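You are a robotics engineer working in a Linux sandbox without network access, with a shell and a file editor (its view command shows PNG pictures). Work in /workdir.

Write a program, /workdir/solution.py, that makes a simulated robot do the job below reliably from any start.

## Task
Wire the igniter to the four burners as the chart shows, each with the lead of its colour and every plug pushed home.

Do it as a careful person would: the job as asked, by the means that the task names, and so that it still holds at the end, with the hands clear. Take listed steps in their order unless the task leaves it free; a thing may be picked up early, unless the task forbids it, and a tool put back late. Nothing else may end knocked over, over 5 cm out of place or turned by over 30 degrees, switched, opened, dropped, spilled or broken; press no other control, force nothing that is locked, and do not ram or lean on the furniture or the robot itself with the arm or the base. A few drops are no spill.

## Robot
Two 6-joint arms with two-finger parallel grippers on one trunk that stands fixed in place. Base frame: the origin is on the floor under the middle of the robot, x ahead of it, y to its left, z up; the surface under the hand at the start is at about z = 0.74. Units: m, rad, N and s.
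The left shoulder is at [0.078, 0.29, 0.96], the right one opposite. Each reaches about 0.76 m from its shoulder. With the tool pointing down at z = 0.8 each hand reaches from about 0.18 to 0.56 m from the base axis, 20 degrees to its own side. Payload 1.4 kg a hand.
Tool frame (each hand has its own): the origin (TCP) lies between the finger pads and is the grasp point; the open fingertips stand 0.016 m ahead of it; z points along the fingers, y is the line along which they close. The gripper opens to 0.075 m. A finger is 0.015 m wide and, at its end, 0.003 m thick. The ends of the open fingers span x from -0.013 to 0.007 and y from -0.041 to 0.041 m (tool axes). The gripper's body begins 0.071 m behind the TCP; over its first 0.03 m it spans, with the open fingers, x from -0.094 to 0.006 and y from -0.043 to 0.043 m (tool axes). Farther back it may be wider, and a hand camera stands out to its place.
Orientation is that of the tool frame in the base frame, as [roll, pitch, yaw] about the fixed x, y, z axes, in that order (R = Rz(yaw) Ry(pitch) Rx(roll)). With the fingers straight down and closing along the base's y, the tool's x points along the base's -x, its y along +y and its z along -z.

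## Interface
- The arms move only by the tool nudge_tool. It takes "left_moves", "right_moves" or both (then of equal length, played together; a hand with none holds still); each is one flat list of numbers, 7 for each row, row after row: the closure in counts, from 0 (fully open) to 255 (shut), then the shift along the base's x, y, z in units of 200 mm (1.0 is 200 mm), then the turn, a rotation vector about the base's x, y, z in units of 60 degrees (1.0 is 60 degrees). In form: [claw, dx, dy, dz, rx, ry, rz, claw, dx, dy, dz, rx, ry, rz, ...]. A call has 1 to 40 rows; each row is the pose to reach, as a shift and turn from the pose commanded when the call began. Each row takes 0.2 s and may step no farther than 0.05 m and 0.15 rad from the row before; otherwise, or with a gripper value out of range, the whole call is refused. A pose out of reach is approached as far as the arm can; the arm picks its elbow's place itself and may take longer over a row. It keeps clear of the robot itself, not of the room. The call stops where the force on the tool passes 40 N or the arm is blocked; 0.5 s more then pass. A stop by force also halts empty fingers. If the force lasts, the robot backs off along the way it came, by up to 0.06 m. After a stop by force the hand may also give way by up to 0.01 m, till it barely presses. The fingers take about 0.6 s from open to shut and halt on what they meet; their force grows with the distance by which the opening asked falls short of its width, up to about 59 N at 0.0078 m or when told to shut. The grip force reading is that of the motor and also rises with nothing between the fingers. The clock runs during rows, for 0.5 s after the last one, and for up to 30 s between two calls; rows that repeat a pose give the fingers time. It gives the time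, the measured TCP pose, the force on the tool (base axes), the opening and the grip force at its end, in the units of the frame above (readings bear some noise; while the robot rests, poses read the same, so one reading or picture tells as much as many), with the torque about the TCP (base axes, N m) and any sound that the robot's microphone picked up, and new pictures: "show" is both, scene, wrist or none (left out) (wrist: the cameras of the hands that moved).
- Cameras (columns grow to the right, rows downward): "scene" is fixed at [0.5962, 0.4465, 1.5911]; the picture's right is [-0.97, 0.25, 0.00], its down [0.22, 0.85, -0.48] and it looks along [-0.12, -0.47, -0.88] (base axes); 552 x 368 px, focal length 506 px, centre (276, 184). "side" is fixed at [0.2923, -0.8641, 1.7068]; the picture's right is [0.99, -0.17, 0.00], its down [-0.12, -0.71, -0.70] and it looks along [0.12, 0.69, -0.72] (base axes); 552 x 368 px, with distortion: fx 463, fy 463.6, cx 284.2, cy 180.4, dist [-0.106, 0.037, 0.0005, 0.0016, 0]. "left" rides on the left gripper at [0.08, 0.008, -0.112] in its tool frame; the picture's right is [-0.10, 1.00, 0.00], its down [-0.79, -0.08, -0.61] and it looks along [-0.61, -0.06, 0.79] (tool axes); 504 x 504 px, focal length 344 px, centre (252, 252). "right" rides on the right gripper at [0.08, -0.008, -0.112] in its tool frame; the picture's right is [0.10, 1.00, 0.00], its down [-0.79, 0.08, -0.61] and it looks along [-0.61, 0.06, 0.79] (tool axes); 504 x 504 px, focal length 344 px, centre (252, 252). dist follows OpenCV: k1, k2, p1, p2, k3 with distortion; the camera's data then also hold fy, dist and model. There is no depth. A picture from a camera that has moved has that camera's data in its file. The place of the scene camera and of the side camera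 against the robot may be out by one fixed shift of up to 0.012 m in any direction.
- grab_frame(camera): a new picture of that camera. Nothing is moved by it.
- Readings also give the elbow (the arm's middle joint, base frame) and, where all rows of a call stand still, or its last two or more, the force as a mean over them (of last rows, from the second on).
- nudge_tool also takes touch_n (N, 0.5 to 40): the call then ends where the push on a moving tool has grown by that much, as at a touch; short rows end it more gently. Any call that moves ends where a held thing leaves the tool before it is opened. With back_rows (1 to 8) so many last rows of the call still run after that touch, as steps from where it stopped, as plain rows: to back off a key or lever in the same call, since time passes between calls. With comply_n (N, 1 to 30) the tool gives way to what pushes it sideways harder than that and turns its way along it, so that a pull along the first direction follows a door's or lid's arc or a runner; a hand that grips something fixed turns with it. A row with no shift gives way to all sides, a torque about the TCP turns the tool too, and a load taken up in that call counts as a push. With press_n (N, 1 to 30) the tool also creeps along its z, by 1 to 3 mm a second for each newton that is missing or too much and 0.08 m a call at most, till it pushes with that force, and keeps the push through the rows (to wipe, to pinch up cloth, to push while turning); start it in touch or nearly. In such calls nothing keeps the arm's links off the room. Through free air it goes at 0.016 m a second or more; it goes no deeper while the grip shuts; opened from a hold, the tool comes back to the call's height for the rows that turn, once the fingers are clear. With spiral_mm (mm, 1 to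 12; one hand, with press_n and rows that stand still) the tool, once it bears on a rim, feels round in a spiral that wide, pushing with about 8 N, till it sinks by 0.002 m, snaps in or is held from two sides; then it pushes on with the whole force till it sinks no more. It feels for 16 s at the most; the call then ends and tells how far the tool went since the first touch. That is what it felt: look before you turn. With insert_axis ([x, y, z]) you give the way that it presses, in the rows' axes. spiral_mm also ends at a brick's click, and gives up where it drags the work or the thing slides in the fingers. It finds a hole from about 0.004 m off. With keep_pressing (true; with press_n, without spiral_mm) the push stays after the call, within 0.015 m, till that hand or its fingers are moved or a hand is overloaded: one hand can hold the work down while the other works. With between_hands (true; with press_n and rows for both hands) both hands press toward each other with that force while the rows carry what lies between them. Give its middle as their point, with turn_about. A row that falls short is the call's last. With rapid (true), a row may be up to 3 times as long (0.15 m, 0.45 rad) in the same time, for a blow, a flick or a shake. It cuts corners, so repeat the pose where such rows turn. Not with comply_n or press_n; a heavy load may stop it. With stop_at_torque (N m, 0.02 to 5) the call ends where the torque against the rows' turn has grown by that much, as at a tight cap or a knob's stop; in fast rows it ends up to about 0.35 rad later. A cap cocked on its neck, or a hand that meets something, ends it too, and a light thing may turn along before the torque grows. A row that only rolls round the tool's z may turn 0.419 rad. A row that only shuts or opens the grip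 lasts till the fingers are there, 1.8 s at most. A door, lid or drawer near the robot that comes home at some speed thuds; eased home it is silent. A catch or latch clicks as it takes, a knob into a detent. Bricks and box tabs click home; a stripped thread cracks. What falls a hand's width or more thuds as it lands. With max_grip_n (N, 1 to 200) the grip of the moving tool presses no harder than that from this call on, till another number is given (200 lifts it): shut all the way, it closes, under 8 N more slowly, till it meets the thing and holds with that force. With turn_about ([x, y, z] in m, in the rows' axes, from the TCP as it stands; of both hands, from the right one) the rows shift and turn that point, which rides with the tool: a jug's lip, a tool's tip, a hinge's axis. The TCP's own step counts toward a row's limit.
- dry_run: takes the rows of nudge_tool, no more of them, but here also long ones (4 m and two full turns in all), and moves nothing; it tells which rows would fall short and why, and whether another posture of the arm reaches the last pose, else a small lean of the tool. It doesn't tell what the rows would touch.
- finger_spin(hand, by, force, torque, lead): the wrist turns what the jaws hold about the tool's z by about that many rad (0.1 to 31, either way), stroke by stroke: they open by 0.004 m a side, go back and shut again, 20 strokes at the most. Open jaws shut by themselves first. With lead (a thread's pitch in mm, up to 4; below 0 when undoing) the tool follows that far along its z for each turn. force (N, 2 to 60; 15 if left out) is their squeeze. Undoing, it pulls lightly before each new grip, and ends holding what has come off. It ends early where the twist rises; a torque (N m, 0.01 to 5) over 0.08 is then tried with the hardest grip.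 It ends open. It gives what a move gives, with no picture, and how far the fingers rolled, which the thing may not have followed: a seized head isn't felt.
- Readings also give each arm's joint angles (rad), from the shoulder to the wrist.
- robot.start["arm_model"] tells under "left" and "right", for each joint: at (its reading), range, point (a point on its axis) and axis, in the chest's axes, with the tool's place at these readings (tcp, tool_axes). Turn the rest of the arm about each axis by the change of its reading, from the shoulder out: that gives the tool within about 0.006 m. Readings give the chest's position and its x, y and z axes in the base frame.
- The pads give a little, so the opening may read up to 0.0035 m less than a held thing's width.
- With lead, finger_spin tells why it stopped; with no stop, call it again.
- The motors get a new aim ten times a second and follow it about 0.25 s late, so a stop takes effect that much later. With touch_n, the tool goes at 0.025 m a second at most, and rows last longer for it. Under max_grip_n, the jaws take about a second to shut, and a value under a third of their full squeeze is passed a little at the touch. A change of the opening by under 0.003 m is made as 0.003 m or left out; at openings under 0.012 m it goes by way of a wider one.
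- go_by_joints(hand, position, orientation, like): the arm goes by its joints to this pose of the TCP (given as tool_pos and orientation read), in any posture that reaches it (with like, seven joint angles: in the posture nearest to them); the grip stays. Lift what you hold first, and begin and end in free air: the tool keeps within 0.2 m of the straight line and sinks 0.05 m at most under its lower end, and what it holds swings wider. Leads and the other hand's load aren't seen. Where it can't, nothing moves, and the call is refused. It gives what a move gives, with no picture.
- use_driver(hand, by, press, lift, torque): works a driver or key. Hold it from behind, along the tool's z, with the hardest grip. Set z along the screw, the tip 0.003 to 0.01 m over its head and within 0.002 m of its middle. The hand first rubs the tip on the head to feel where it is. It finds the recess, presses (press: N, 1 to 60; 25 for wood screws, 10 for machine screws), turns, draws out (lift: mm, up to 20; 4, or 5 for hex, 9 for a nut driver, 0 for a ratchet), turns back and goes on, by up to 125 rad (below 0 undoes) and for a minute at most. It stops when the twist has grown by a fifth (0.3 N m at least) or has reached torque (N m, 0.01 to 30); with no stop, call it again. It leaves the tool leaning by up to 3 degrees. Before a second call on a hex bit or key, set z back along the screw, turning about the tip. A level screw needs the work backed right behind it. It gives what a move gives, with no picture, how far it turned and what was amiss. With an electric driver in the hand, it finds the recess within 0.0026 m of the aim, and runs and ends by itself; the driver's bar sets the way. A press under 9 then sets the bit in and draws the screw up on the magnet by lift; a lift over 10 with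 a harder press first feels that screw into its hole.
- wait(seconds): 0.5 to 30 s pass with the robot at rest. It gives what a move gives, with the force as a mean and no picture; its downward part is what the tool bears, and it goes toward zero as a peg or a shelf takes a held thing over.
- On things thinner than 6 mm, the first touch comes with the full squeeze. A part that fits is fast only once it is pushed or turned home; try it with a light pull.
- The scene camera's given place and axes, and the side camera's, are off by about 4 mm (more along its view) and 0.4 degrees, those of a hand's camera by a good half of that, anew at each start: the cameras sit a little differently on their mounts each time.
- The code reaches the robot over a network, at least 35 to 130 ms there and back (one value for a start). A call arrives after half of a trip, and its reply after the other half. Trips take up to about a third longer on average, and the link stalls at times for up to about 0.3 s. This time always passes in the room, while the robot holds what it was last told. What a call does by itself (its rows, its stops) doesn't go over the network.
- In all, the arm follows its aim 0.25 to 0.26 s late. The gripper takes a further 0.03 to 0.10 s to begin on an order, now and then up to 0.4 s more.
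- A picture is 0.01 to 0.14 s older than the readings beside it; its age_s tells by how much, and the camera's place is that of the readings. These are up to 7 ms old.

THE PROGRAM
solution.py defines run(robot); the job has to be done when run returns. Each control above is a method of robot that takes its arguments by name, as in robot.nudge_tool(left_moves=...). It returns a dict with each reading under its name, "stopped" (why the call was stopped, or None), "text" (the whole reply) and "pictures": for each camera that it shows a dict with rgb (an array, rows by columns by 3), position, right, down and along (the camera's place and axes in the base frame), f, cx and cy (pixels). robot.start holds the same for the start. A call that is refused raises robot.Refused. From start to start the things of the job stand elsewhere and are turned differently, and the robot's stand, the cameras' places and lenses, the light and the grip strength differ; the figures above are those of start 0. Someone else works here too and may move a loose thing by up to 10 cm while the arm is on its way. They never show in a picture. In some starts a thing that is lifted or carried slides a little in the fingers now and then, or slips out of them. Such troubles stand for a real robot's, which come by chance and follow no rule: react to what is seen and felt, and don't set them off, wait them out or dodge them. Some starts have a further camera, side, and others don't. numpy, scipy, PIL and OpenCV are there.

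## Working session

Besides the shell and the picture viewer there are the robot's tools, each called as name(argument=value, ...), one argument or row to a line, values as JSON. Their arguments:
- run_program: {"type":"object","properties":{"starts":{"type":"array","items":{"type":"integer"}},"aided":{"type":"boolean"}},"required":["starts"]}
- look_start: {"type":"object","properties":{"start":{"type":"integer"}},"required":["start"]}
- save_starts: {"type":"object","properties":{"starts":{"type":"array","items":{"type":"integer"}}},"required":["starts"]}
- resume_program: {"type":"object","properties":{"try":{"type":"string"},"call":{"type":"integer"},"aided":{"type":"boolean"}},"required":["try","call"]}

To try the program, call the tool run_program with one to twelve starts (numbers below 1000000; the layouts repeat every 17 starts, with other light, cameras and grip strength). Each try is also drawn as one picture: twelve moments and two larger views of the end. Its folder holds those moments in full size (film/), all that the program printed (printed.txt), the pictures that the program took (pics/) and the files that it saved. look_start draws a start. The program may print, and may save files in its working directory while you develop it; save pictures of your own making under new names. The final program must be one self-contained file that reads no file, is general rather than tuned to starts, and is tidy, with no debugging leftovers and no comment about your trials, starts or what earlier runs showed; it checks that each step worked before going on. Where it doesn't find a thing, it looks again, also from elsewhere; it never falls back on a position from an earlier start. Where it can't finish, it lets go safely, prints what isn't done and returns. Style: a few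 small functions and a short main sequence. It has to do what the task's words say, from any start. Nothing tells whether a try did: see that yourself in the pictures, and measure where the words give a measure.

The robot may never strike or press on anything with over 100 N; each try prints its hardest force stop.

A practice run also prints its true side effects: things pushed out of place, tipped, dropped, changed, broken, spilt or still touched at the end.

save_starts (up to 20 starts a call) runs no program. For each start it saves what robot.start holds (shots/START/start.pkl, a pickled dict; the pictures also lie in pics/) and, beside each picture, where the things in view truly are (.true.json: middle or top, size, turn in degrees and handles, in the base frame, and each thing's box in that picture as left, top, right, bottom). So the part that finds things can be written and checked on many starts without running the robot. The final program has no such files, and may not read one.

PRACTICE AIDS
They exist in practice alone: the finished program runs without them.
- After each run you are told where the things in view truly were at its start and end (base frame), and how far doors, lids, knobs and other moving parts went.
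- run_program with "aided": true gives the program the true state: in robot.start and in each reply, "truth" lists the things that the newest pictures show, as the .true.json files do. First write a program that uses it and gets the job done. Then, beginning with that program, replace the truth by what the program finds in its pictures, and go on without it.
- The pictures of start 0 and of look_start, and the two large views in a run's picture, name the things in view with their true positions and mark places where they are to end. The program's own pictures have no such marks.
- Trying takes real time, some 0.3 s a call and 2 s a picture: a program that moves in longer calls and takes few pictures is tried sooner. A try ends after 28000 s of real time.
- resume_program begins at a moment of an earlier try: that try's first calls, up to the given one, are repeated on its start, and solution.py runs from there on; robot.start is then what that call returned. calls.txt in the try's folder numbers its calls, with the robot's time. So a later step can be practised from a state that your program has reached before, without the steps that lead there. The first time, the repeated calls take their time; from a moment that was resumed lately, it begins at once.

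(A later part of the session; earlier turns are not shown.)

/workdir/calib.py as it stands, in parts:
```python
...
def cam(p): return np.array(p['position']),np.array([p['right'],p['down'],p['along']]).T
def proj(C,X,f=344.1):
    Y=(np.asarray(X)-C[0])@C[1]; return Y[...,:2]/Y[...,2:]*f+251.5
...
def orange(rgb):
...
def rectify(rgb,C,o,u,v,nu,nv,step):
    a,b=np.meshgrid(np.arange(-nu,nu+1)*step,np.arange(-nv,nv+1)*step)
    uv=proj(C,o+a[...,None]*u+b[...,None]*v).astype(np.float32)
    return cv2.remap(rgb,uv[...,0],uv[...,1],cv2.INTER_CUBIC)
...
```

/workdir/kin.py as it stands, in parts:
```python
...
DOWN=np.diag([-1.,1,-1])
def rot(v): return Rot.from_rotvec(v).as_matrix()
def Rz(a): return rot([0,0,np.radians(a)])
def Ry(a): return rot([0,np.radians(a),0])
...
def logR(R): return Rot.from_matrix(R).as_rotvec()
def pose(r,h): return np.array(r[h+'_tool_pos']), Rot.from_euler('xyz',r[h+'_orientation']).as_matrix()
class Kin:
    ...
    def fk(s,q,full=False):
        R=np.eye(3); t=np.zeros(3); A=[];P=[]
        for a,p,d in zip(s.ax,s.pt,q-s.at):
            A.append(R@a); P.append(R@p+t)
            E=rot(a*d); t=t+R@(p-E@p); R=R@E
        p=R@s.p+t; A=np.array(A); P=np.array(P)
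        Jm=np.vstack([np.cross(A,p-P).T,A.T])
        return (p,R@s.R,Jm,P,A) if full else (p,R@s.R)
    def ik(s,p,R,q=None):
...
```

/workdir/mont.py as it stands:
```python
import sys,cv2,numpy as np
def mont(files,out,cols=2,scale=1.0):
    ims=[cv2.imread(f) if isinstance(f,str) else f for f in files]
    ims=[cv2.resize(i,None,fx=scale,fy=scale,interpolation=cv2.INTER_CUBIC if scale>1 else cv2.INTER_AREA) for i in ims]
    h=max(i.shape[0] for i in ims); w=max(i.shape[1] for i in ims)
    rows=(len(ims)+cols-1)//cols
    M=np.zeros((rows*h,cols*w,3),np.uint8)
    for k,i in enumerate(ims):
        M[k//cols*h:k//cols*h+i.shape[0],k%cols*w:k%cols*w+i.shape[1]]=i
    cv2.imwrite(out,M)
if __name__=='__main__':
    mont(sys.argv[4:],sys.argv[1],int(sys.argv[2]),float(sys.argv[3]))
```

View /workdir/v/a.png

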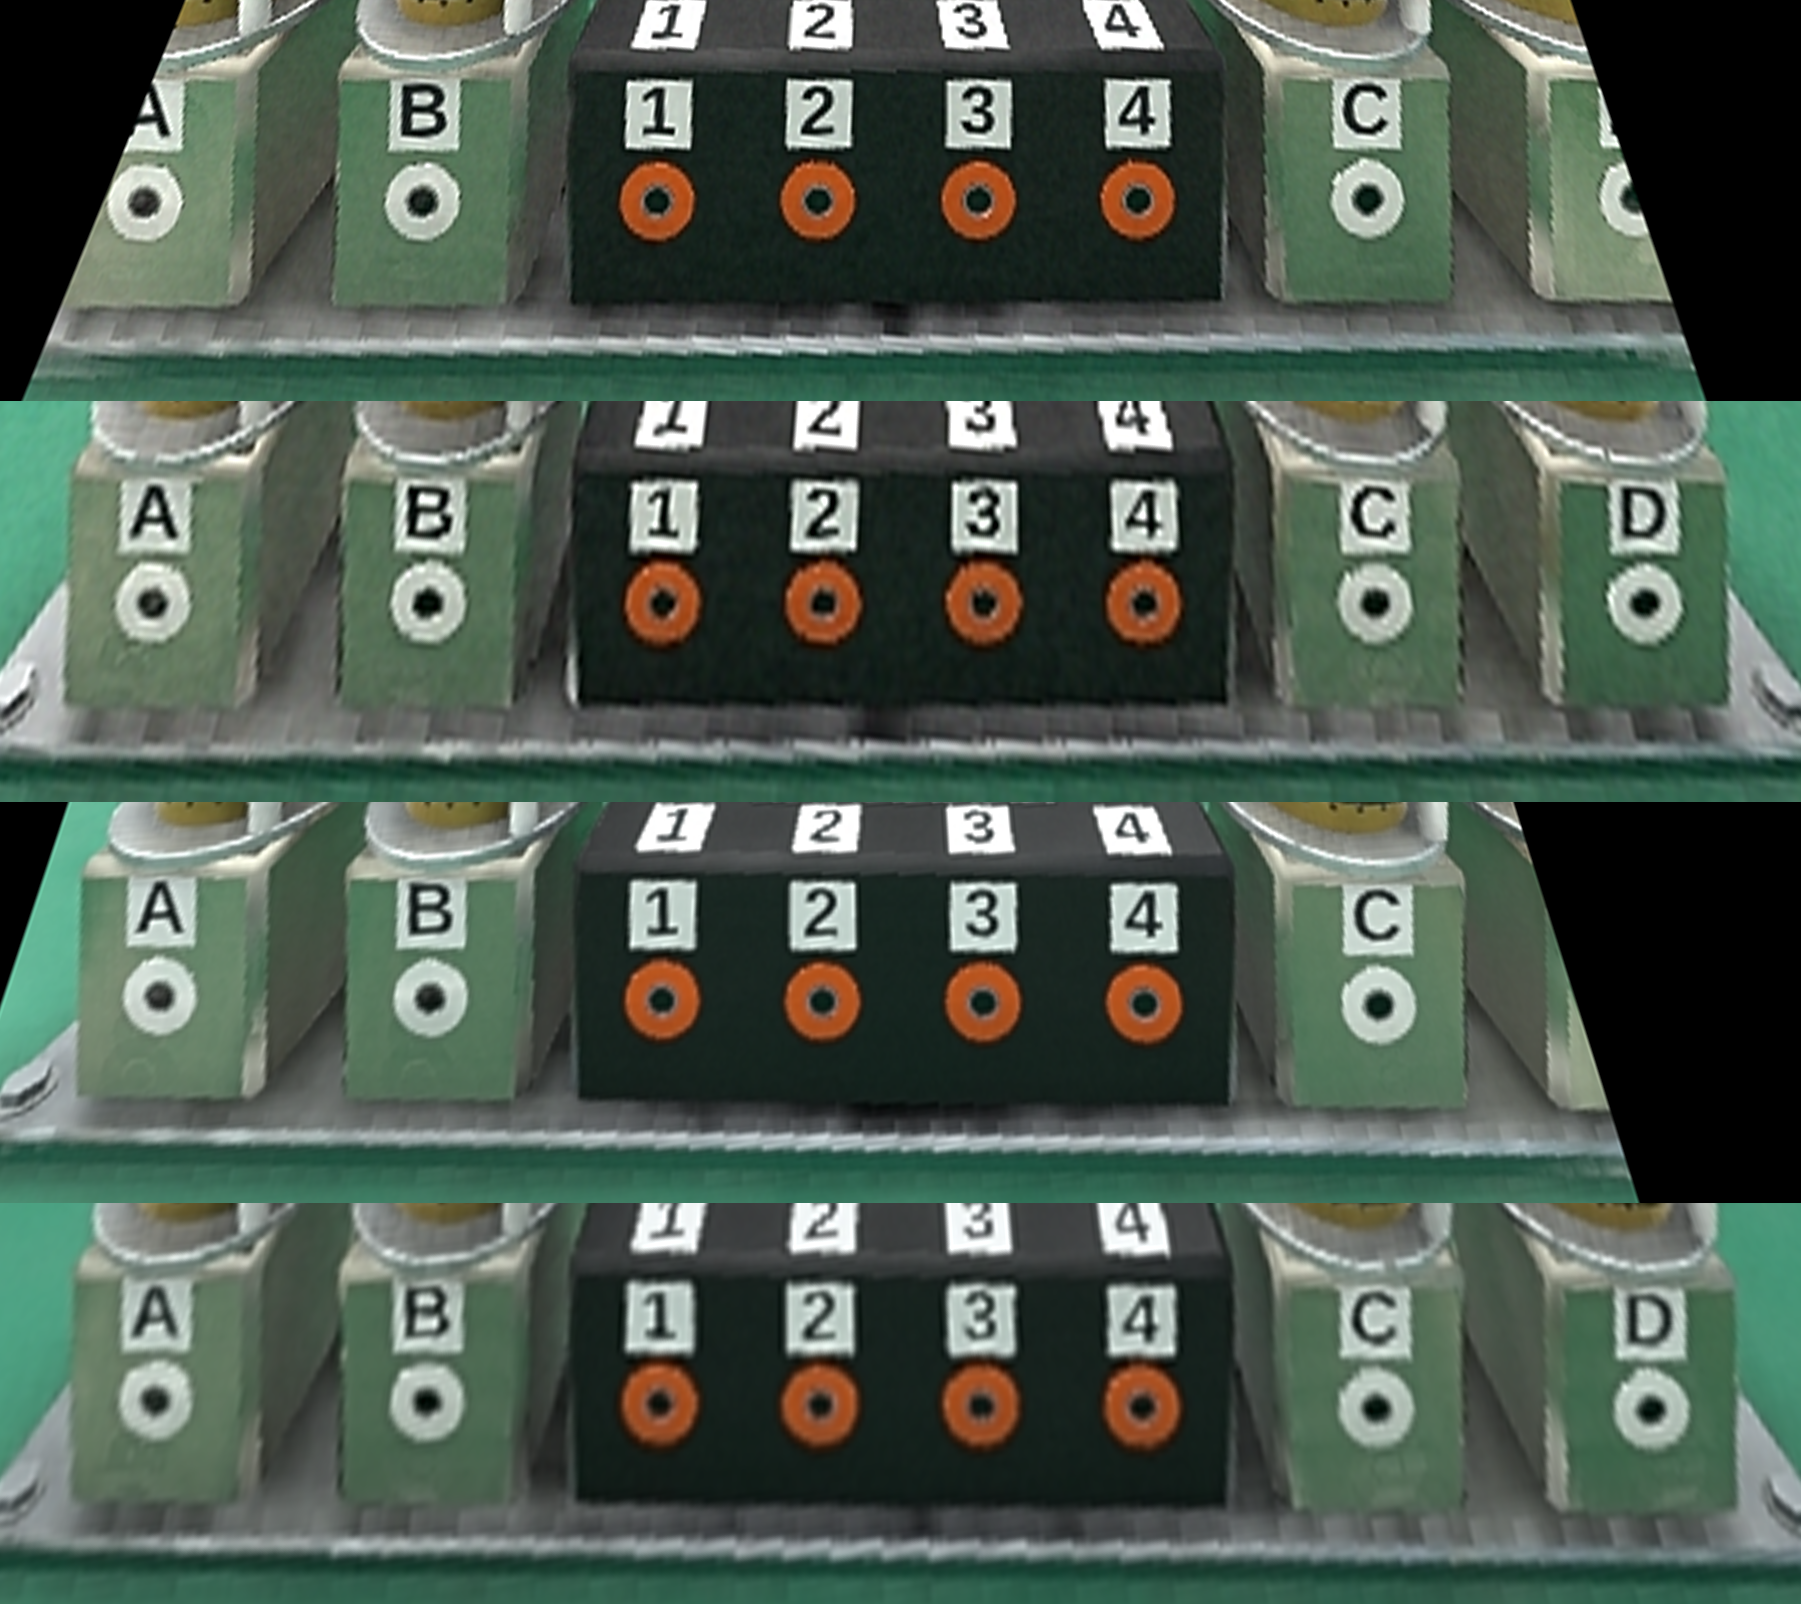

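```bash
cd /workdir; cat > calib3.py <<'E'
from calib import *
from mont import mont
run=sys.argv[1]; x0=[float(a) for a in sys.argv[2:4]]
st,L=pickle.load(open(f'runs/{run}/log.pkl','rb'))
P=[(l[0],l[4]['pictures'][l[0]],np.array(l[4][l[0]+'_joint angles'])[J]) for l in L if l[4].get('pictures')]
K={h:Kin(st,h) for h in('left','right')}
Y=np.array([.186,.118,.06,.02,-.02,-.06,-.118,-.186])
step=.0004
a,b=np.meshgrid(*[np.arange(-29,30)*step]*2); r=np.hypot(a,b)
T=cv2.GaussianBlur(((r<.0092)*1.-(r<.003)*1.3).astype(np.float32),(0,0),1.2)
def match(rgb,C,o,u,rad):
    n=29+int(rad/step); v=np.array([0,0,1.])
    uv=proj(C,o)
    if (o-C[0])@C[1][:,2]<.05 or uv.min()<15 or uv.max()>489: return None
    im=rectify(rgb[...,0].astype(np.float32),C,o,u,v,n,n,step)
    S=cv2.matchTemplate(im,T,cv2.TM_CCOEFF_NORMED); _,m,_,(i,j)=cv2.minMaxLoc(S)
    if m<.75 or min(i,j)==0 or max(i,j)==len(S)-1: return None
    di=.5*(S[j,i-1]-S[j,i+1])/(S[j,i-1]+S[j,i+1]-2*m); dj=.5*(S[j-1,i]-S[j+1,i])/(S[j-1,i]+S[j+1,i]-2*m)
    return proj(C,o+((i+di-n+29)*u+(j+dj-n+29)*v)*step),m
obs=[]
for i,(h,p,q) in enumerate(P):
    o=orange(p['rgb'])
    if len(o)==4:
        for k in range(4): obs.append((i,5-k,o[k,:2]))
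def camof(x,h,p,q,mode):
    C=cam(p); P0,R0,Jm,pts,ax=K[h].fk(q,True); e=x[12:37] if h=='left' else x[37:62]
    dq=e[:6].copy()
    if 's' in mode:
        # gravity lever
        dq[1]+=e[12]*(np.cross(P0-pts[1],[0,0,-1])@ax[1]); dq[2]+=e[13]*(np.cross(P0-pts[2],[0,0,-1])@ax[2]); dq[3]+=e[14]*(np.cross(P0-pts[3],[0,0,-1])@ax[3])
    if 'g' in mode: dq+=e[15:21]*(q-np.array([.5,.5,1.6,.8,1.6,.5]))
    P1,R1=K[h].fk(q+dq); D=R1@R0.T
    if 't' in mode: P1=P1+e[21:24]*.1
    c,R=P1+D@(C[0]-P0),D@C[1]
    if 'm' in mode: c=c+R@e[6:9]*.1; R=R@rot(e[9:12])
    return c,R
def ring(x,k):
    u=np.array([-np.sin(x[3]),np.cos(x[3]),0]); d=[x[4],x[5],0,0,0,0,-x[5],-x[4]][k]; n=np.array([u[1],-u[0],0])
    return x[:3]+u*(Y[k]+d)+n*(x[6] if k in(0,1,6,7) else 0)+np.array([0,0,x[7] if k in(0,1,6,7) else 0]),u
def res(x,mode):
    Cs={i:camof(x,*P[i],mode) for i in set(o[0] for o in obs)}
    r=np.array([proj(Cs[i],ring(x,k)[0])-uv for i,k,uv in obs]).ravel()
    return np.r_[r/.5,x[4:]/.04]
x=np.r_[x0,.77,np.zeros(59)]
for it,rad in enumerate((.008,.005,.004)):
    x=least_squares(res,x,loss='soft_l1',args=('m',),x_scale=.01,max_nfev=12).x
    obs=[];sc=[]
    for i,(h,p,q) in enumerate(P):
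        C=camof(x,h,p,q,'m')
        for k in range(8):
            m=match(p['rgb'],C,*ring(x,k),rad)
            if m: obs.append((i,k,m[0])); sc.append(m[1])
    print(len(obs),np.percentile(sc,[5,50,95]))
np.set_printoptions(suppress=True,linewidth=200)
for mode in ('','m','ms','mg','mt','msgt'):
    s=least_squares(res,x,loss='soft_l1',args=(mode,),x_scale=.01,max_nfev=15); y=s.x
    print(mode,'rms px',(np.std(s.fun[:2*len(obs)])*.5).round(2),y[:8].round(4))
    for e in(y[12:37],y[37:62]): print('   off',np.degrees(e[:6]).round(1),'mount',(e[6:9]*100).round(1),np.degrees(e[9:12]).round(2),'sag',e[12:15].round(3),'gain',e[15:21].round(3),'t',(e[21:24]*100).round(1))
pickle.dump((obs,x),open(f'runs/{run}/obs.pkl','wb'))
E
python3 calib3.py 003_start0 .48 0; python3 calib3.py 003_start9 .51 -.05
```

```text
131 [0.80682096 0.94691533 0.98081756]
133 [0.7964256  0.92886931 0.97188953]
133 [0.79660244 0.92979294 0.97217491]
 rms px 1.21 [ 0.4787  0.012   0.764   0.0313  0.001   0.0005  0.0005 -0.0005]
   off [-2.9  2.3 -0.3  1.4 -1.7  1.5] mount [ 0.2 -0.9 -0.3] [-0.27  0.63 -1.29] sag [ 0. -0. -0.] gain [ 0. -0.  0. -0.  0. -0.] t [ 0. -0.  0.]
   off [ 1.2  1.2 -0.2 -2.9 -0.7 -1.1] mount [-0.3  8.1 -1.9] [ 0.08 -0.03  1.07] sag [0. 0. 0.] gain [0. 0. 0. 0. 0. 0.] t [0. 0. 0.]
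m rms px 0.57 [ 0.4776  0.0118  0.7665  0.0321  0.0006  0.0004 -0.0003  0.0001]
   off [-2.4  2.  -0.3  1.7 -1.5  0.9] mount [ 0.2 -0.9 -0.2] [-0.27  0.63 -1.28] sag [ 0. -0. -0.] gain [ 0. -0.  0. -0.  0. -0.] t [ 0.  0. -0.]
   off [ 1.5  1.7 -0.1 -2.8 -0.4 -1.6] mount [-0.3  8.1 -1.9] [ 0.08 -0.03  1.08] sag [0. 0. 0.] gain [0. 0. 0. 0. 0. 0.] t [0. 0. 0.]
ms rms px 0.48 [ 0.4756  0.0109  0.7717  0.0304  0.0003  0.0002 -0.0001  0.    ]
   off [-2.2 -0.1  0.6  1.5 -1.5  1.1] mount [ 0.4 -0.3  0.3] [-0.09  0.52 -0.87] sag [ 0.039 -0.    -0.012] gain [-0.  0. -0. -0.  0. -0.] t [-0.  0.  0.]
   off [ 1.3 -0.3  1.2 -3.3 -0.6 -1.1] mount [ 0.3 10.7 -3.3] [0.29 0.14 0.26] sag [ 0.042  0.002 -0.083] gain [0. 0. 0. 0. 0. 0.] t [0. 0. 0.]
mg rms px 0.47 [ 0.4724  0.0103  0.7662  0.0288 -0.0001  0.      0.0002 -0.0002]
   off [-2.2  0.7  1.1  1.3 -1.6  1.1] mount [-0.7 -5.   2.6] [-0.6   0.68 -0.78] sag [-0. -0. -0.] gain [ 0.002  0.002 -0.006 -0.006 -0.014  0.007] t [-0.  0.  0.]
   off [ 1.4 -0.1  2.  -3.4 -0.6 -0.8] mount [0.7 3.5 1.1] [-0.21  0.1   0.2 ] sag [ 0.  0. -0.] gain [ 0.003  0.007 -0.007 -0.006 -0.017  0.005] t [0. 0. 0.]
mt rms px 0.55 [ 0.4775  0.0103  0.767   0.0287  0.0008  0.0006 -0.0001 -0.    ]
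   off [-2.1  1.6 -0.2  1.6 -1.6  1. ] mount [-0.4 -1.4 -0.2] [-0.37  0.64 -1.01] sag [-0.  0.  0.] gain [-0.  0.  0. -0. -0.  0.] t [ 0.8  2.2 -1.5]
   off [ 1.4  1.6  0.1 -3.1 -0.5 -1.1] mount [ 0.1  6.7 -1.4] [0.03 0.09 0.57] sag [-0.  0.  0.] gain [ 0.  0.  0. -0. -0.  0.] t [-0.8 -2.2  1.5]
msgt rms px 0.43 [ 0.4741  0.0081  0.7649  0.0241  0.      0.0001  0.0003 -0.0003]
   off [-1.9 -0.2  0.8  1.2 -1.6  1.3] mount [-0.2 -4.   2.3] [-0.37  0.55 -0.6 ] sag [ 0.05  -0.013  0.002] gain [-0.003 -0.008 -0.002 -0.    -0.01   0.004] t [ 0.7  1.1 -1.8]
   off [ 1.1  0.4  1.6 -3.5 -0.7 -0.7] mount [1.3 2.8 1.2] [-0.28  0.09 -0.  ] sag [ 0.002  0.006 -0.022] gain [ 0.     0.003 -0.007 -0.006 -0.019  0.005] t [-0.7 -1.1  1.8]
128 [0.87219845 0.93779841 0.97930797]
141 [0.88624573 0.94161391 0.9735204 ]
141 [0.86530954 0.94118083 0.970864  ]
 rms px 1.32 [ 0.5166  0.0083  0.7631  0.0152  0.0011  0.0006 -0.0009  0.0006]
   off [-0.   0.4  2.   0.6  0.4  1.6] mount [-0.4  0.  -0.4] [-0.1  -0.16  0.11] sag [ 0. -0. -0.] gain [-0.  0. -0. -0. -0. -0.] t [-0. -0. -0.]
   off [ 1.   0.7  1.   0.1 -0.2  0.6] mount [-0.1  1.4 -0.6] [-0.03 -0.02  0.19] sag [0. 0. 0.] gain [0. 0. 0. 0. 0. 0.] t [0. 0. 0.]
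m rms px 0.62 [ 0.5183  0.0037  0.7705  0.0085  0.001   0.0006 -0.0008  0.0004]
   off [-0.4  0.7  0.6  1.9  0.2  1.7] mount [-1.7  1.  -2.3] [-0.42 -0.75  0.45] sag [ 0. -0.  0.] gain [ 0. -0.  0.  0. -0. -0.] t [-0.  0.  0.]
   off [ 0.6  1.2  0.6  0.6 -0.1 -0. ] mount [-0.6  8.8 -3.8] [-0.13 -0.09  0.89] sag [0. 0. 0.] gain [0. 0. 0. 0. 0. 0.] t [0. 0. 0.]
ms rms px 0.51 [ 0.5161  0.0037  0.7748  0.0077  0.0007  0.0004 -0.0004  0.0003]
   off [-0.2 -1.7  1.3  1.9  0.3  1.7] mount [-0.8  0.3 -0.3] [-0.16 -0.83  0.5 ] sag [0.044 0.002 0.015] gain [ 0.  0. -0.  0.  0.  0.] t [ 0. -0. -0.]
   off [ 0.6 -0.4  1.7  0.3 -0.2 -0. ] mount [ 0.2 10.4 -4.5] [ 0.02 -0.12  0.68] sag [ 0.033 -0.01  -0.043] gain [0. 0. 0. 0. 0. 0.] t [0. 0. 0.]
mg rms px 0.52 [ 0.5146  0.0054  0.7715  0.0101  0.      0.     -0.0002  0.0002]
   off [-0.3 -0.4  1.5  1.9  0.2  1.9] mount [-0.9 -2.1  0.6] [-0.55 -0.78  0.55] sag [-0. -0. -0.] gain [-0.    -0.001 -0.008 -0.009 -0.01   0.006] t [-0.  0.  0.]
   off [ 0.8  0.3  1.7  0.1 -0.2  0.3] mount [ 0.1  6.6 -1.9] [-0.28 -0.02  0.42] sag [-0.  0. -0.] gain [-0.004 -0.002 -0.007 -0.004 -0.01   0.003] t [0. 0. 0.]
mt rms px 0.61 [ 0.5182  0.0035  0.7711  0.0073  0.0013  0.0008 -0.0006  0.0003]
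   off [-0.2  0.5  0.7  1.8  0.2  2. ] mount [-1.8  0.6 -2.3] [-0.47 -0.82  0.68] sag [-0. -0.  0.] gain [ 0. -0.  0.  0. -0.  0.] t [ 0.3  1.9 -0.4]
   off [ 0.7  1.   0.8  0.4 -0.1  0.2] mount [-0.1  8.  -3.4] [-0.17 -0.07  0.64] sag [-0. -0. -0.] gain [-0. -0. -0.  0. -0. -0.] t [-0.3 -1.9  0.4]
msgt rms px 0.48 [ 0.5155  0.0014  0.7697  0.0034  0.      0.     -0.0001  0.0001]
   off [ 0.1 -1.7  0.9  2.   0.3  1.6] mount [-0.7 -2.8  1.4] [-0.29 -0.78  0.48] sag [ 0.076 -0.01  -0.009] gain [-0.006 -0.014 -0.001 -0.002 -0.006  0.003] t [ 0.1  0.1 -0.1]
   off [ 0.4  0.6  1.9  0.  -0.2  0.3] mount [ 0.3  5.4 -1.6] [-0.4  -0.03  0.41] sag [-0.011  0.002 -0.004] gain [-0.002  0.    -0.008 -0.005 -0.012  0.005] t [-0.1 -0.1  0.1]
```

```bash
cd /workdir; cat > tmp.py <<'E'
from calib import *
for s in (0,9,1,2,3):
  st=pickle.load(open(f'shots/{s}/start.pkl','rb'))
  for h in('left','right'):
    p=st['pictures'][h]; C=cam(p); P,R=pose(st,h)
    tips=np.array([[-.003,y,.016] for y in(-.039,.039)])
    g=p['rgb'].astype(int); dark=(g.max(2)<90)&(g.max(2)-g.min(2)<22)
    out=[]
    for uv in proj(C,P+tips@R.T):
        u,v=uv.astype(int); w=dark[v-25:v+25,u-25:u+25]; ys,xs=np.nonzero(w); k=ys<=ys.min()+2
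        out.append((uv.round(1).tolist(),(round(xs[k].mean()+u-25,1).item(),int(ys.min()+v-25))))
    print(s,h,((C[0]-P)@R).round(4),out)
print(R.T@C[1]); print(pose(st,'left')[1].T@cam(st['pictures']['left'])[1])
E
python3 tmp.py
```

```text
0 left [ 0.0797  0.0068 -0.1113] [([167.3, 230.7], (148.0, 208)), ([343.8, 216.2], (341.6, 204))]
0 right [ 0.0804 -0.0068 -0.1118] [([159.1, 216.9], (153.0, 191)), ([334.8, 231.2], (340.2, 208))]
9 left [ 0.0804  0.007  -0.1111] [([167.3, 232.5], (168.8, 214)), ([343.4, 217.9], (356.0, 197))]
9 right [ 0.0796 -0.0067 -0.1114] [([158.4, 216.2], (154.8, 192)), ([334.9, 230.5], (343.0, 208))]
1 left [ 0.0806  0.0075 -0.1109] [([166.5, 232.9], (153.4, 211)), ([342.6, 218.6], (339.8, 195))]
1 right [ 0.0786 -0.0068 -0.1119] [([159.6, 212.8], (161.3, 199)), ([336.3, 227.7], (345.8, 215))]
2 left [ 0.0785  0.0082 -0.1113] [([163.9, 228.8], (152.2, 215)), ([341.1, 214.1], (337.0, 198))]
2 right [ 0.0797 -0.0087 -0.1117] [([163.9, 216.2], (160.3, 197)), ([339.8, 230.6], (344.5, 215))]
3 left [ 0.0788  0.0089 -0.1107] [([162.3, 230.4], (159.8, 217)), ([339.7, 215.8], (345.1, 201))]
3 right [ 0.0791 -0.0089 -0.1116] [([164.1, 214.9], (157.3, 199)), ([340.5, 229.8], (341.8, 215))]
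[[ 0.09878979 -0.78675535 -0.60926232]
 [ 0.99514899  0.07899115  0.05933969]
 [ 0.00146552 -0.61216781  0.79074423]]
[[-9.74151848e-02 -7.87414628e-01 -6.08707369e-01]
 [ 9.95199584e-01 -7.66045955e-02 -6.01348861e-02]
 [ 7.48727596e-04 -6.11664352e-01  7.91145918e-01]]
```

```bash
cd /workdir; cat > dev1.py <<'E'
import numpy as np, pickle
from kin import *
class Dev:
    def __init__(s,robot,st=None):
        s.robot=robot; s.last=robot.start; st=st or robot.start
        s.K={h:Kin(st,h) for h in('left','right')}; s.LOG=[]; s.f=open('log.txt','w'); s.claw={'left':0,'right':0}
        s.off={'left':np.radians([-2.2,-.1,.6,1.5,-1.5,1.1]),'right':np.radians([1.3,-.3,1.2,-3.3,-.6,-1.1])}
    def log(s,*a): print(*a,file=s.f,flush=True)
    def dq(s,h,q):
        P0,R0,Jm,pts,ax=s.K[h].fk(q,True); d=s.off[h].copy(); d[1]+=.04*(np.cross(P0-pts[1],[0,0,-1])@ax[1]); return d
    def q(s,h): return np.array(s.last[h+'_joint angles'])[J]
    def true(s,h):
        q=s.q(h); P,R=pose(s.last,h); P0,R0=s.K[h].fk(q); P1,R1=s.K[h].fk(q+s.dq(h,q))
        return P+P1-P0,R1@R0.T@R
    def call(s,h,rows,**k):
        r=s.robot.nudge_tool(**{h+'_moves':[float(x) for x in rows]},**k); s.last=r; s.LOG.append((h,r))
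        extra=[x for x in r['text'].split('\n') if not x.startswith(('left_','right_','chest','t:','left joints','right joints'))]
        P,R=s.true(h)
        s.log(len(s.LOG),h,'t',r['t'],'true',P.round(4),np.degrees(Rot.from_matrix(R@DOWN.T).as_euler('xyz')).round(1),'F',r[h+'_wrist_force'],'w',r[h+'_gripper_width'],r[h+'_finger_force'],{a:b for a,b in k.items()},extra)
        return r
    def go(s,h,p,R,claw=None,hold=0,step=.03,**k):
        if claw is not None: s.claw[h]=claw
        q,m=s.K[h].ik(np.array(p),R,s.q(h)); qr=q-s.dq(h,q); p2,R2=s.K[h].fk(qr)
        P,Q=pose(s.last,h); d=p2-P; w=logR(R2@Q.T)
        n=int(max(1,np.ceil(max(np.linalg.norm(d)/step,np.linalg.norm(w)/.13))))
        rows=[]
        for i in list(range(1,n+1))+[n]*hold: rows+=[s.claw[h]]+list(d*i/n/.2)+list(w*i/n/(np.pi/3))
        return s.call(h,rows,**k)
    def rel(s,h,d,n=1,claw=None,hold=0,**k):
        if claw is not None: s.claw[h]=claw
        rows=[]
        for i in list(range(1,n+1))+[n]*hold: rows+=[s.claw[h]]+list(np.array(d)*i/n/.2)+[0,0,0]
        return s.call(h,rows,**k)
    def truth(s,col):
        s.log('   truth',[(t['centre'],t['yaw'],t['tilt']) for t in s.last.get('truth',[]) if t['name']==col+' lead plug'])
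    def save(s): pickle.dump(s.LOG,open('log.pkl','wb'))
E
cat > solution.py <<'E'
import sys; sys.path.insert(0,'/workdir')
from dev1 import *
def run(robot):
    D=Dev(robot); h='left'
    D.go('right',[.25,-.3,1.],DOWN)
    R=Rz(92)@Ry(-20)@DOWN; c=np.array([.379,.207,.7465])
    tip=R@np.array([-.003,0,.011]); p=c-tip; p[2]=.7575
    D.go(h,p+[0,0,.06],R,claw=150,show='wrist')
    D.go(h,p+[0,0,.025],R,show='wrist')
    D.go(h,p+[0,0,.015],R)
    D.rel(h,[0,0,-.03],n=10,touch_n=5,show='wrist')
    D.rel(h,[0,0,0],claw=255,show='wrist'); D.truth('red')
    D.rel(h,[0,0,.06],n=4,show='both'); D.truth('red')
    S=np.array([.4756,.0109,.7717])+Rz(1.74)@np.array([0,.118,0]); R=Rz(1.74)@Ry(-20)@DOWN
    p=S+[-.022,0,.011]
    D.go(h,p+[-.04,0,.02],R,show='both',step=.015); D.truth('red')
    D.go(h,p+[-.02,0,0],R)
    D.go(h,p+[-.012,0,0],R,show='both'); D.truth('red')
    D.save()
E
```

```text
(no output)
```

run_program(
  starts=[0],
  aided=true,
)

```text
start 0: the program ran to its end; ended at 16 s after 10 calls; force stops 0; side effects: none; picture: runs/004_start0/film.png
truly, at the start (base frame, m): red ignition lead middle [0.377, 0.01, 0.743]; red lead plug middle [0.379, 0.207, 0.746], turned 2.0 degrees; red lead plug middle [0.391, -0.186, 0.746], turned -178.0 degrees; yellow ignition lead middle [0.337, -0.075, 0.743]; yellow lead plug middle [0.296, 0.117, 0.746], turned 13.0 degrees; yellow lead plug middle [0.393, -0.264, 0.746], turned -166.0 degrees; blue ignition lead middle [0.322, 0.09, 0.744]; blue lead plug middle [0.333, 0.287, 0.746], turned -2.0 degrees; blue lead plug middle [0.292, -0.103, 0.747], turned 156.0 degrees; white ignition lead middle [0.431, 0.039, 0.743]; white lead plug middle [0.45, 0.235, 0.746], turned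 -3.0 degrees; white lead plug middle [0.428, -0.158, 0.746], turned 177.0 degrees
truly, at the end (base frame, m): red ignition lead middle [0.377, 0.01, 0.743]; red lead plug middle [0.379, 0.207, 0.746], turned 2.0 degrees; red lead plug middle [0.391, -0.186, 0.746], turned -178.0 degrees; yellow ignition lead middle [0.337, -0.075, 0.743]; yellow lead plug middle [0.296, 0.117, 0.746], turned 13.0 degrees; yellow lead plug middle [0.393, -0.264, 0.746], turned -166.0 degrees; blue ignition lead middle [0.322, 0.09, 0.744]; blue lead plug middle [0.333, 0.287, 0.746], turned -2.0 degrees; blue lead plug middle [0.292, -0.103, 0.747], turned 156.0 degrees; white ignition lead middle [0.431, 0.039, 0.743]; white lead plug middle [0.45, 0.235, 0.746], turned -3.0 degrees; white lead plug middle [0.428, -0.158, 0.746], turned 177.0 degrees; wiring chart middle [0.745, 0.008, 0.873], turned -79.0 degrees
```

```bash
cd /workdir; R=$(ls -d runs/* | tail -1); cat $R/log.txt; python3 mont.py v/a.png 4 0.9 $(ls $R/pics/*_left.png | tail -n +2) $(ls $R/pics/*_scene.png | tail -n 1)
```

```text
1 right t 2.0 true [ 0.2513 -0.3011  0.9992] [ 0.1 -0.2 -0.2] F [0.7, -0.2, 0.0] w 0.075 0.0 {} []
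2 left t 5.2 true [0.3761 0.1998 0.8189] [  0.5 -19.8  91.7] F [0.6, -0.7, 0.3] w 0.0305 0.0 {'show': 'wrist'} []
3 left t 6.2 true [0.3838 0.199  0.7816] [ -0.7 -19.9  92.1] F [-0.8, -0.2, 1.9] w 0.0305 0.1 {'show': 'wrist'} []
4 left t 7.0 true [0.3784 0.2027 0.7722] [  0.2 -20.1  92. ] F [0.2, 0.2, 1.4] w 0.0305 0.2 {} []
5 left t 8.5 true [0.378  0.2024 0.766 ] [  0.4 -20.2  91.9] F [-0.4, 0.3, 0.2] w 0.0305 0.0 {'touch_n': 5, 'show': 'wrist'} ["stopped in row 5 (left hand): the force on the tool changed by as much as was asked; the commanded pose now lies on the row's line, as far along as the tool got"]
6 left t 9.5 true [0.3781 0.2024 0.7659] [  0.4 -20.2  91.9] F [0.4, 0.2, 0.6] w 0.0 40.0 {'show': 'wrist'} []
   truth [([0.379, 0.207, 0.746], 2.0, 90), ([0.391, -0.186, 0.746], -178.0, 90)]
7 left t 10.9 true [0.3775 0.2036 0.8205] [  0.8 -20.3  91.8] F [-1.4, 0.9, -1.1] w 0.0 40.1 {'show': 'both'} []
   truth [([0.379, 0.207, 0.746], 2.0, 90), ([0.391, -0.186, 0.746], -178.0, 90)]
8 left t 14.2 true [0.4111 0.1289 0.8098] [ -0.5 -20.    2.7] F [0.0, -0.1, 0.6] w 0.0 40.1 {'show': 'both'} []
   truth [([0.379, 0.207, 0.746], 2.0, 90), ([0.391, -0.186, 0.746], -178.0, 90)]
9 left t 15.2 true [0.4291 0.1268 0.7821] [ -0.2 -19.8   1.2] F [-1.3, 1.3, 0.4] w 0.0 40.0 {} []
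10 left t 15.9 true [0.4397 0.1285 0.7817] [ -0.3 -20.2   1.8] F [-1.0, -0.2, 0.0] w 0.0 39.8 {'show': 'both'} []
   truth [([0.379, 0.207, 0.746], 2.0, 90), ([0.391, -0.186, 0.746], -178.0, 90)]
```

View /workdir/v/a.png

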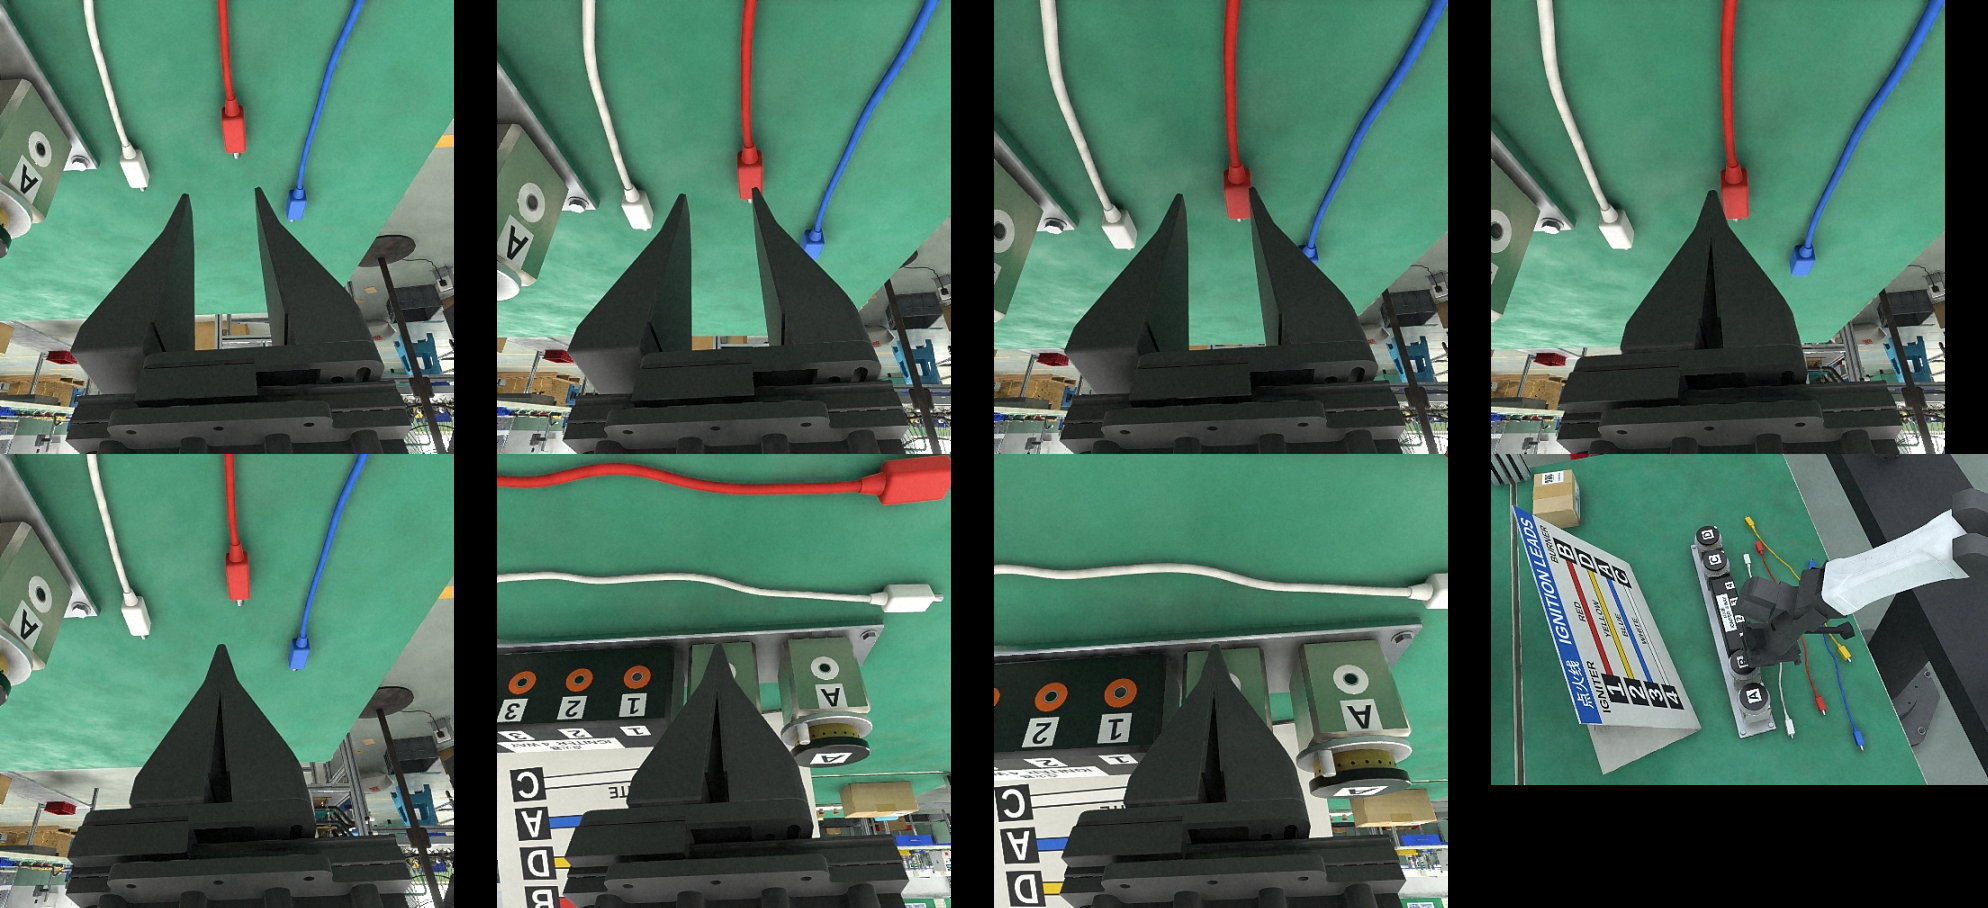

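```bash
cd /workdir; python3 -c "
import cv2
from mont import mont
a=cv2.imread('runs/002_start0/pics/059_left.png'); b=cv2.imread('runs/004_start0/pics/005_left.png');c=cv2.imread('runs/004_start0/pics/003_left.png')
mont([a[10:90,320:460],a[170:250,350:490],b[170:250,200:340],b[205:285,80:220]],'v/a.png',2,5.5)
"
```

```text
[ WARN:0@0.048] global loadsave.cpp:275 findDecoder imread_('runs/004_start0/pics/005_left.png'): can't open/read file: check file path/integrity
[ WARN:0@0.048] global loadsave.cpp:275 findDecoder imread_('runs/004_start0/pics/003_left.png'): can't open/read file: check file path/integrity
Traceback (most recent call last):
  File "<string>", line 5, in <module>
    mont([a[10:90,320:460],a[170:250,350:490],b[170:250,200:340],b[205:285,80:220]],'v/a.png',2,5.5)
                                              ~^^^^^^^^^^^^^^^^^
TypeError: 'NoneType' object is not subscriptable
```

View /workdir/v/a.png

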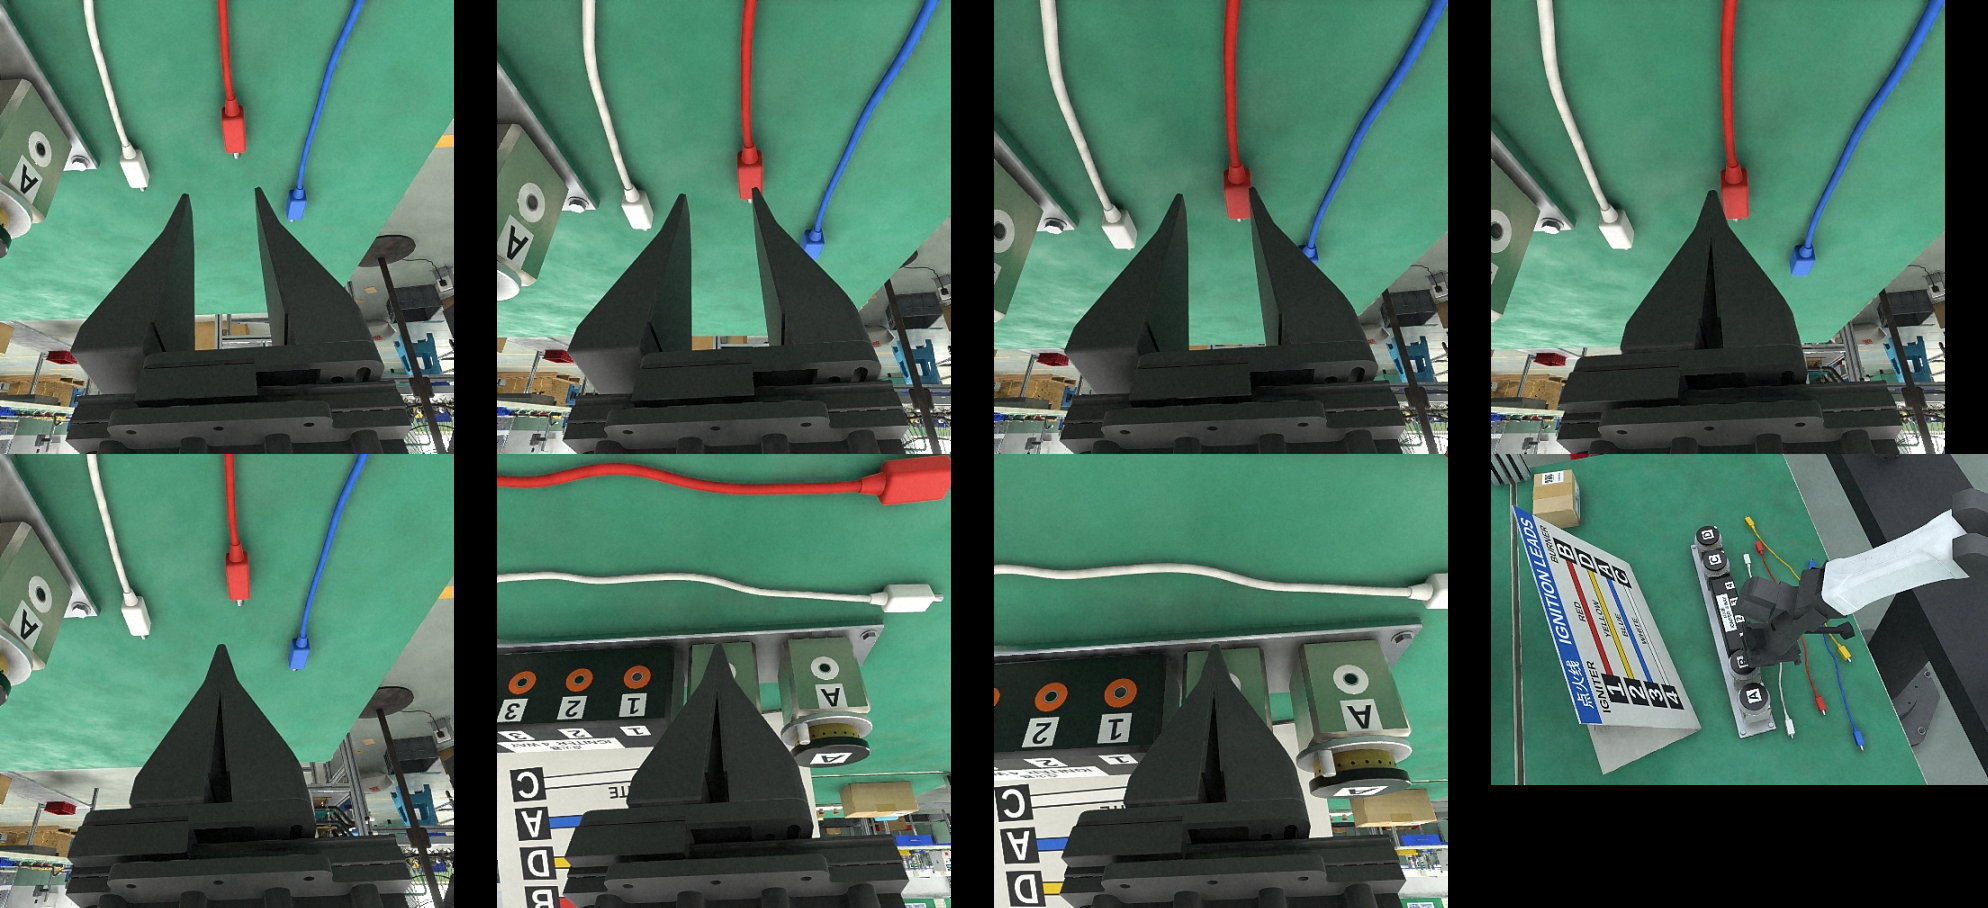

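```bash
cd /workdir; rm v/a.png; python3 -c "
import cv2,pickle
from mont import mont
a=cv2.imread('runs/002_start0/pics/059_left.png'); L=pickle.load(open('runs/004_start0/log.pkl','rb')); b=L[4][1]['pictures']['left']['rgb'][...,::-1].copy()
mont([a[10:90,320:460],a[170:250,350:490],b[170:250,200:340],b[205:285,80:220]],'v/a.png',2,4.5)
"
```

```text
(no output)
```

View /workdir/v/a.png

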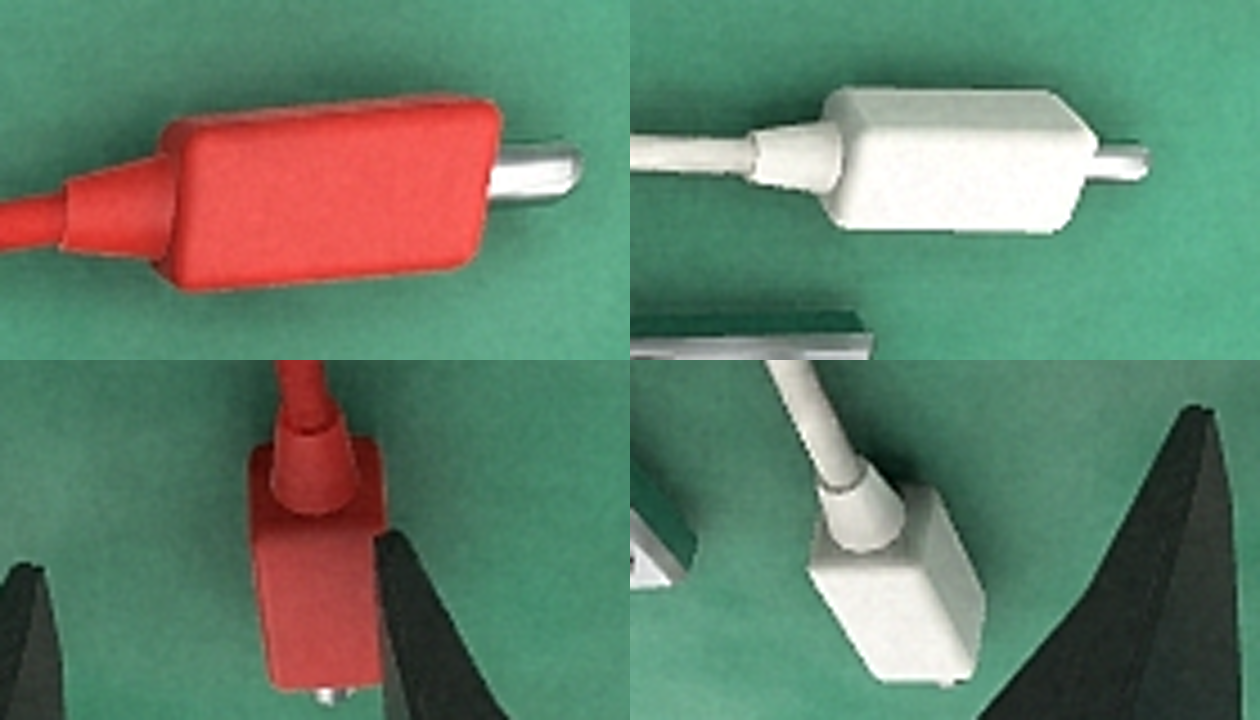

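```bash
cd /workdir; cat > tmp.py <<'E'
import pickle,json,cv2,numpy as np
S={}
for s in range(17):
  st=pickle.load(open(f'shots/{s}/start.pkl','rb'))
  for h in('left','right'):
    rgb=st['pictures'][h]['rgb']; hsv=cv2.cvtColor(rgb,cv2.COLOR_RGB2HSV)
    mat=(abs(hsv[...,0].astype(int)-76)<14)&(hsv[...,1]>70)&(hsv[...,2]>70)
    m=np.median(rgb[mat],0); S.setdefault('mat',[]).append(m)
    S.setdefault('finger',[]).append(np.median(rgb[330:350,60:90].reshape(-1,3),0)/m*[75,160,120])
    S.setdefault('noise',[]).append([np.median(abs(np.diff(rgb[...,c].astype(float),axis=1))[mat[:,1:]]) for c in range(3)])
    for t in json.load(open(f'shots/{s}/pics/000_{h}.true.json'))['things']:
        if 'plug' in t['name']:
            l,tp,r,b=t['box']; w=rgb[tp:b,l:r].reshape(-1,3)[~mat[tp:b,l:r].ravel()]
            if len(w)>150: S.setdefault(t['name'],[]).append(np.median(w,0)/m*[75,160,120])
for k,v in S.items():
    v=np.array(v); print(k,len(v),np.percentile(v,[0,10,50,90,100],axis=0).round().astype(int).tolist())
E
python3 tmp.py
```

```text
Traceback (most recent call last):
  File "/workdir/tmp.py", line 13, in <module>
    l,tp,r,b=t['box']; w=rgb[tp:b,l:r].reshape(-1,3)[~mat[tp:b,l:r].ravel()]
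             ~^^^^^^^
KeyError: 'box'
```

```bash
cd /workdir; sed -i "s/if 'plug' in t\['name'\]:/if 'plug' in t['name'] and 'box' in t:/" tmp.py; python3 tmp.py
```

```text
mat 34 [[62, 119, 90], [68, 132, 101], [80, 154, 122], [90, 178, 139], [102, 195, 154]]
finger 34 [[39, 45, 42], [45, 52, 47], [53, 61, 56], [66, 75, 70], [79, 88, 83]]
noise 34 [[1, 1, 1], [1, 1, 1], [1, 1, 1], [2, 2, 2], [2, 2, 2]]
red lead plug 45 [[78, 52, 48], [131, 65, 53], [165, 80, 69], [184, 92, 76], [187, 95, 80]]
yellow lead plug 45 [[156, 152, 52], [177, 175, 58], [207, 209, 71], [225, 222, 85], [237, 226, 92]]
blue lead plug 47 [[47, 99, 154], [59, 108, 166], [67, 127, 188], [73, 135, 209], [79, 140, 216]]
white lead plug 48 [[137, 162, 142], [173, 199, 181], [196, 224, 205], [222, 248, 225], [232, 262, 241]]
```

```bash
cd /workdir; sed -i 's/c=np.array(\[.379,.207,.7465\])/c=np.array([.369,.203,.7465])/; s/D.go(h,p+\[0,0,.06\],R,claw=150,show=.wrist.)/D.go(h,p+[0,0,.06],R,claw=150)/' solution.py; cat > lastpics.py <<'E'
import sys,glob,pickle,cv2
from mont import mont
R=sorted(glob.glob('runs/*'))[-1]
L=pickle.load(open(R+'/log.pkl','rb'))
ims=[r['pictures'][h]['rgb'][...,::-1][120:330,150:360].copy() for h,r in L if h in r.get('pictures',{})]
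mont(ims,'v/a.png',4,2)
E
```

```text
(no output)
```

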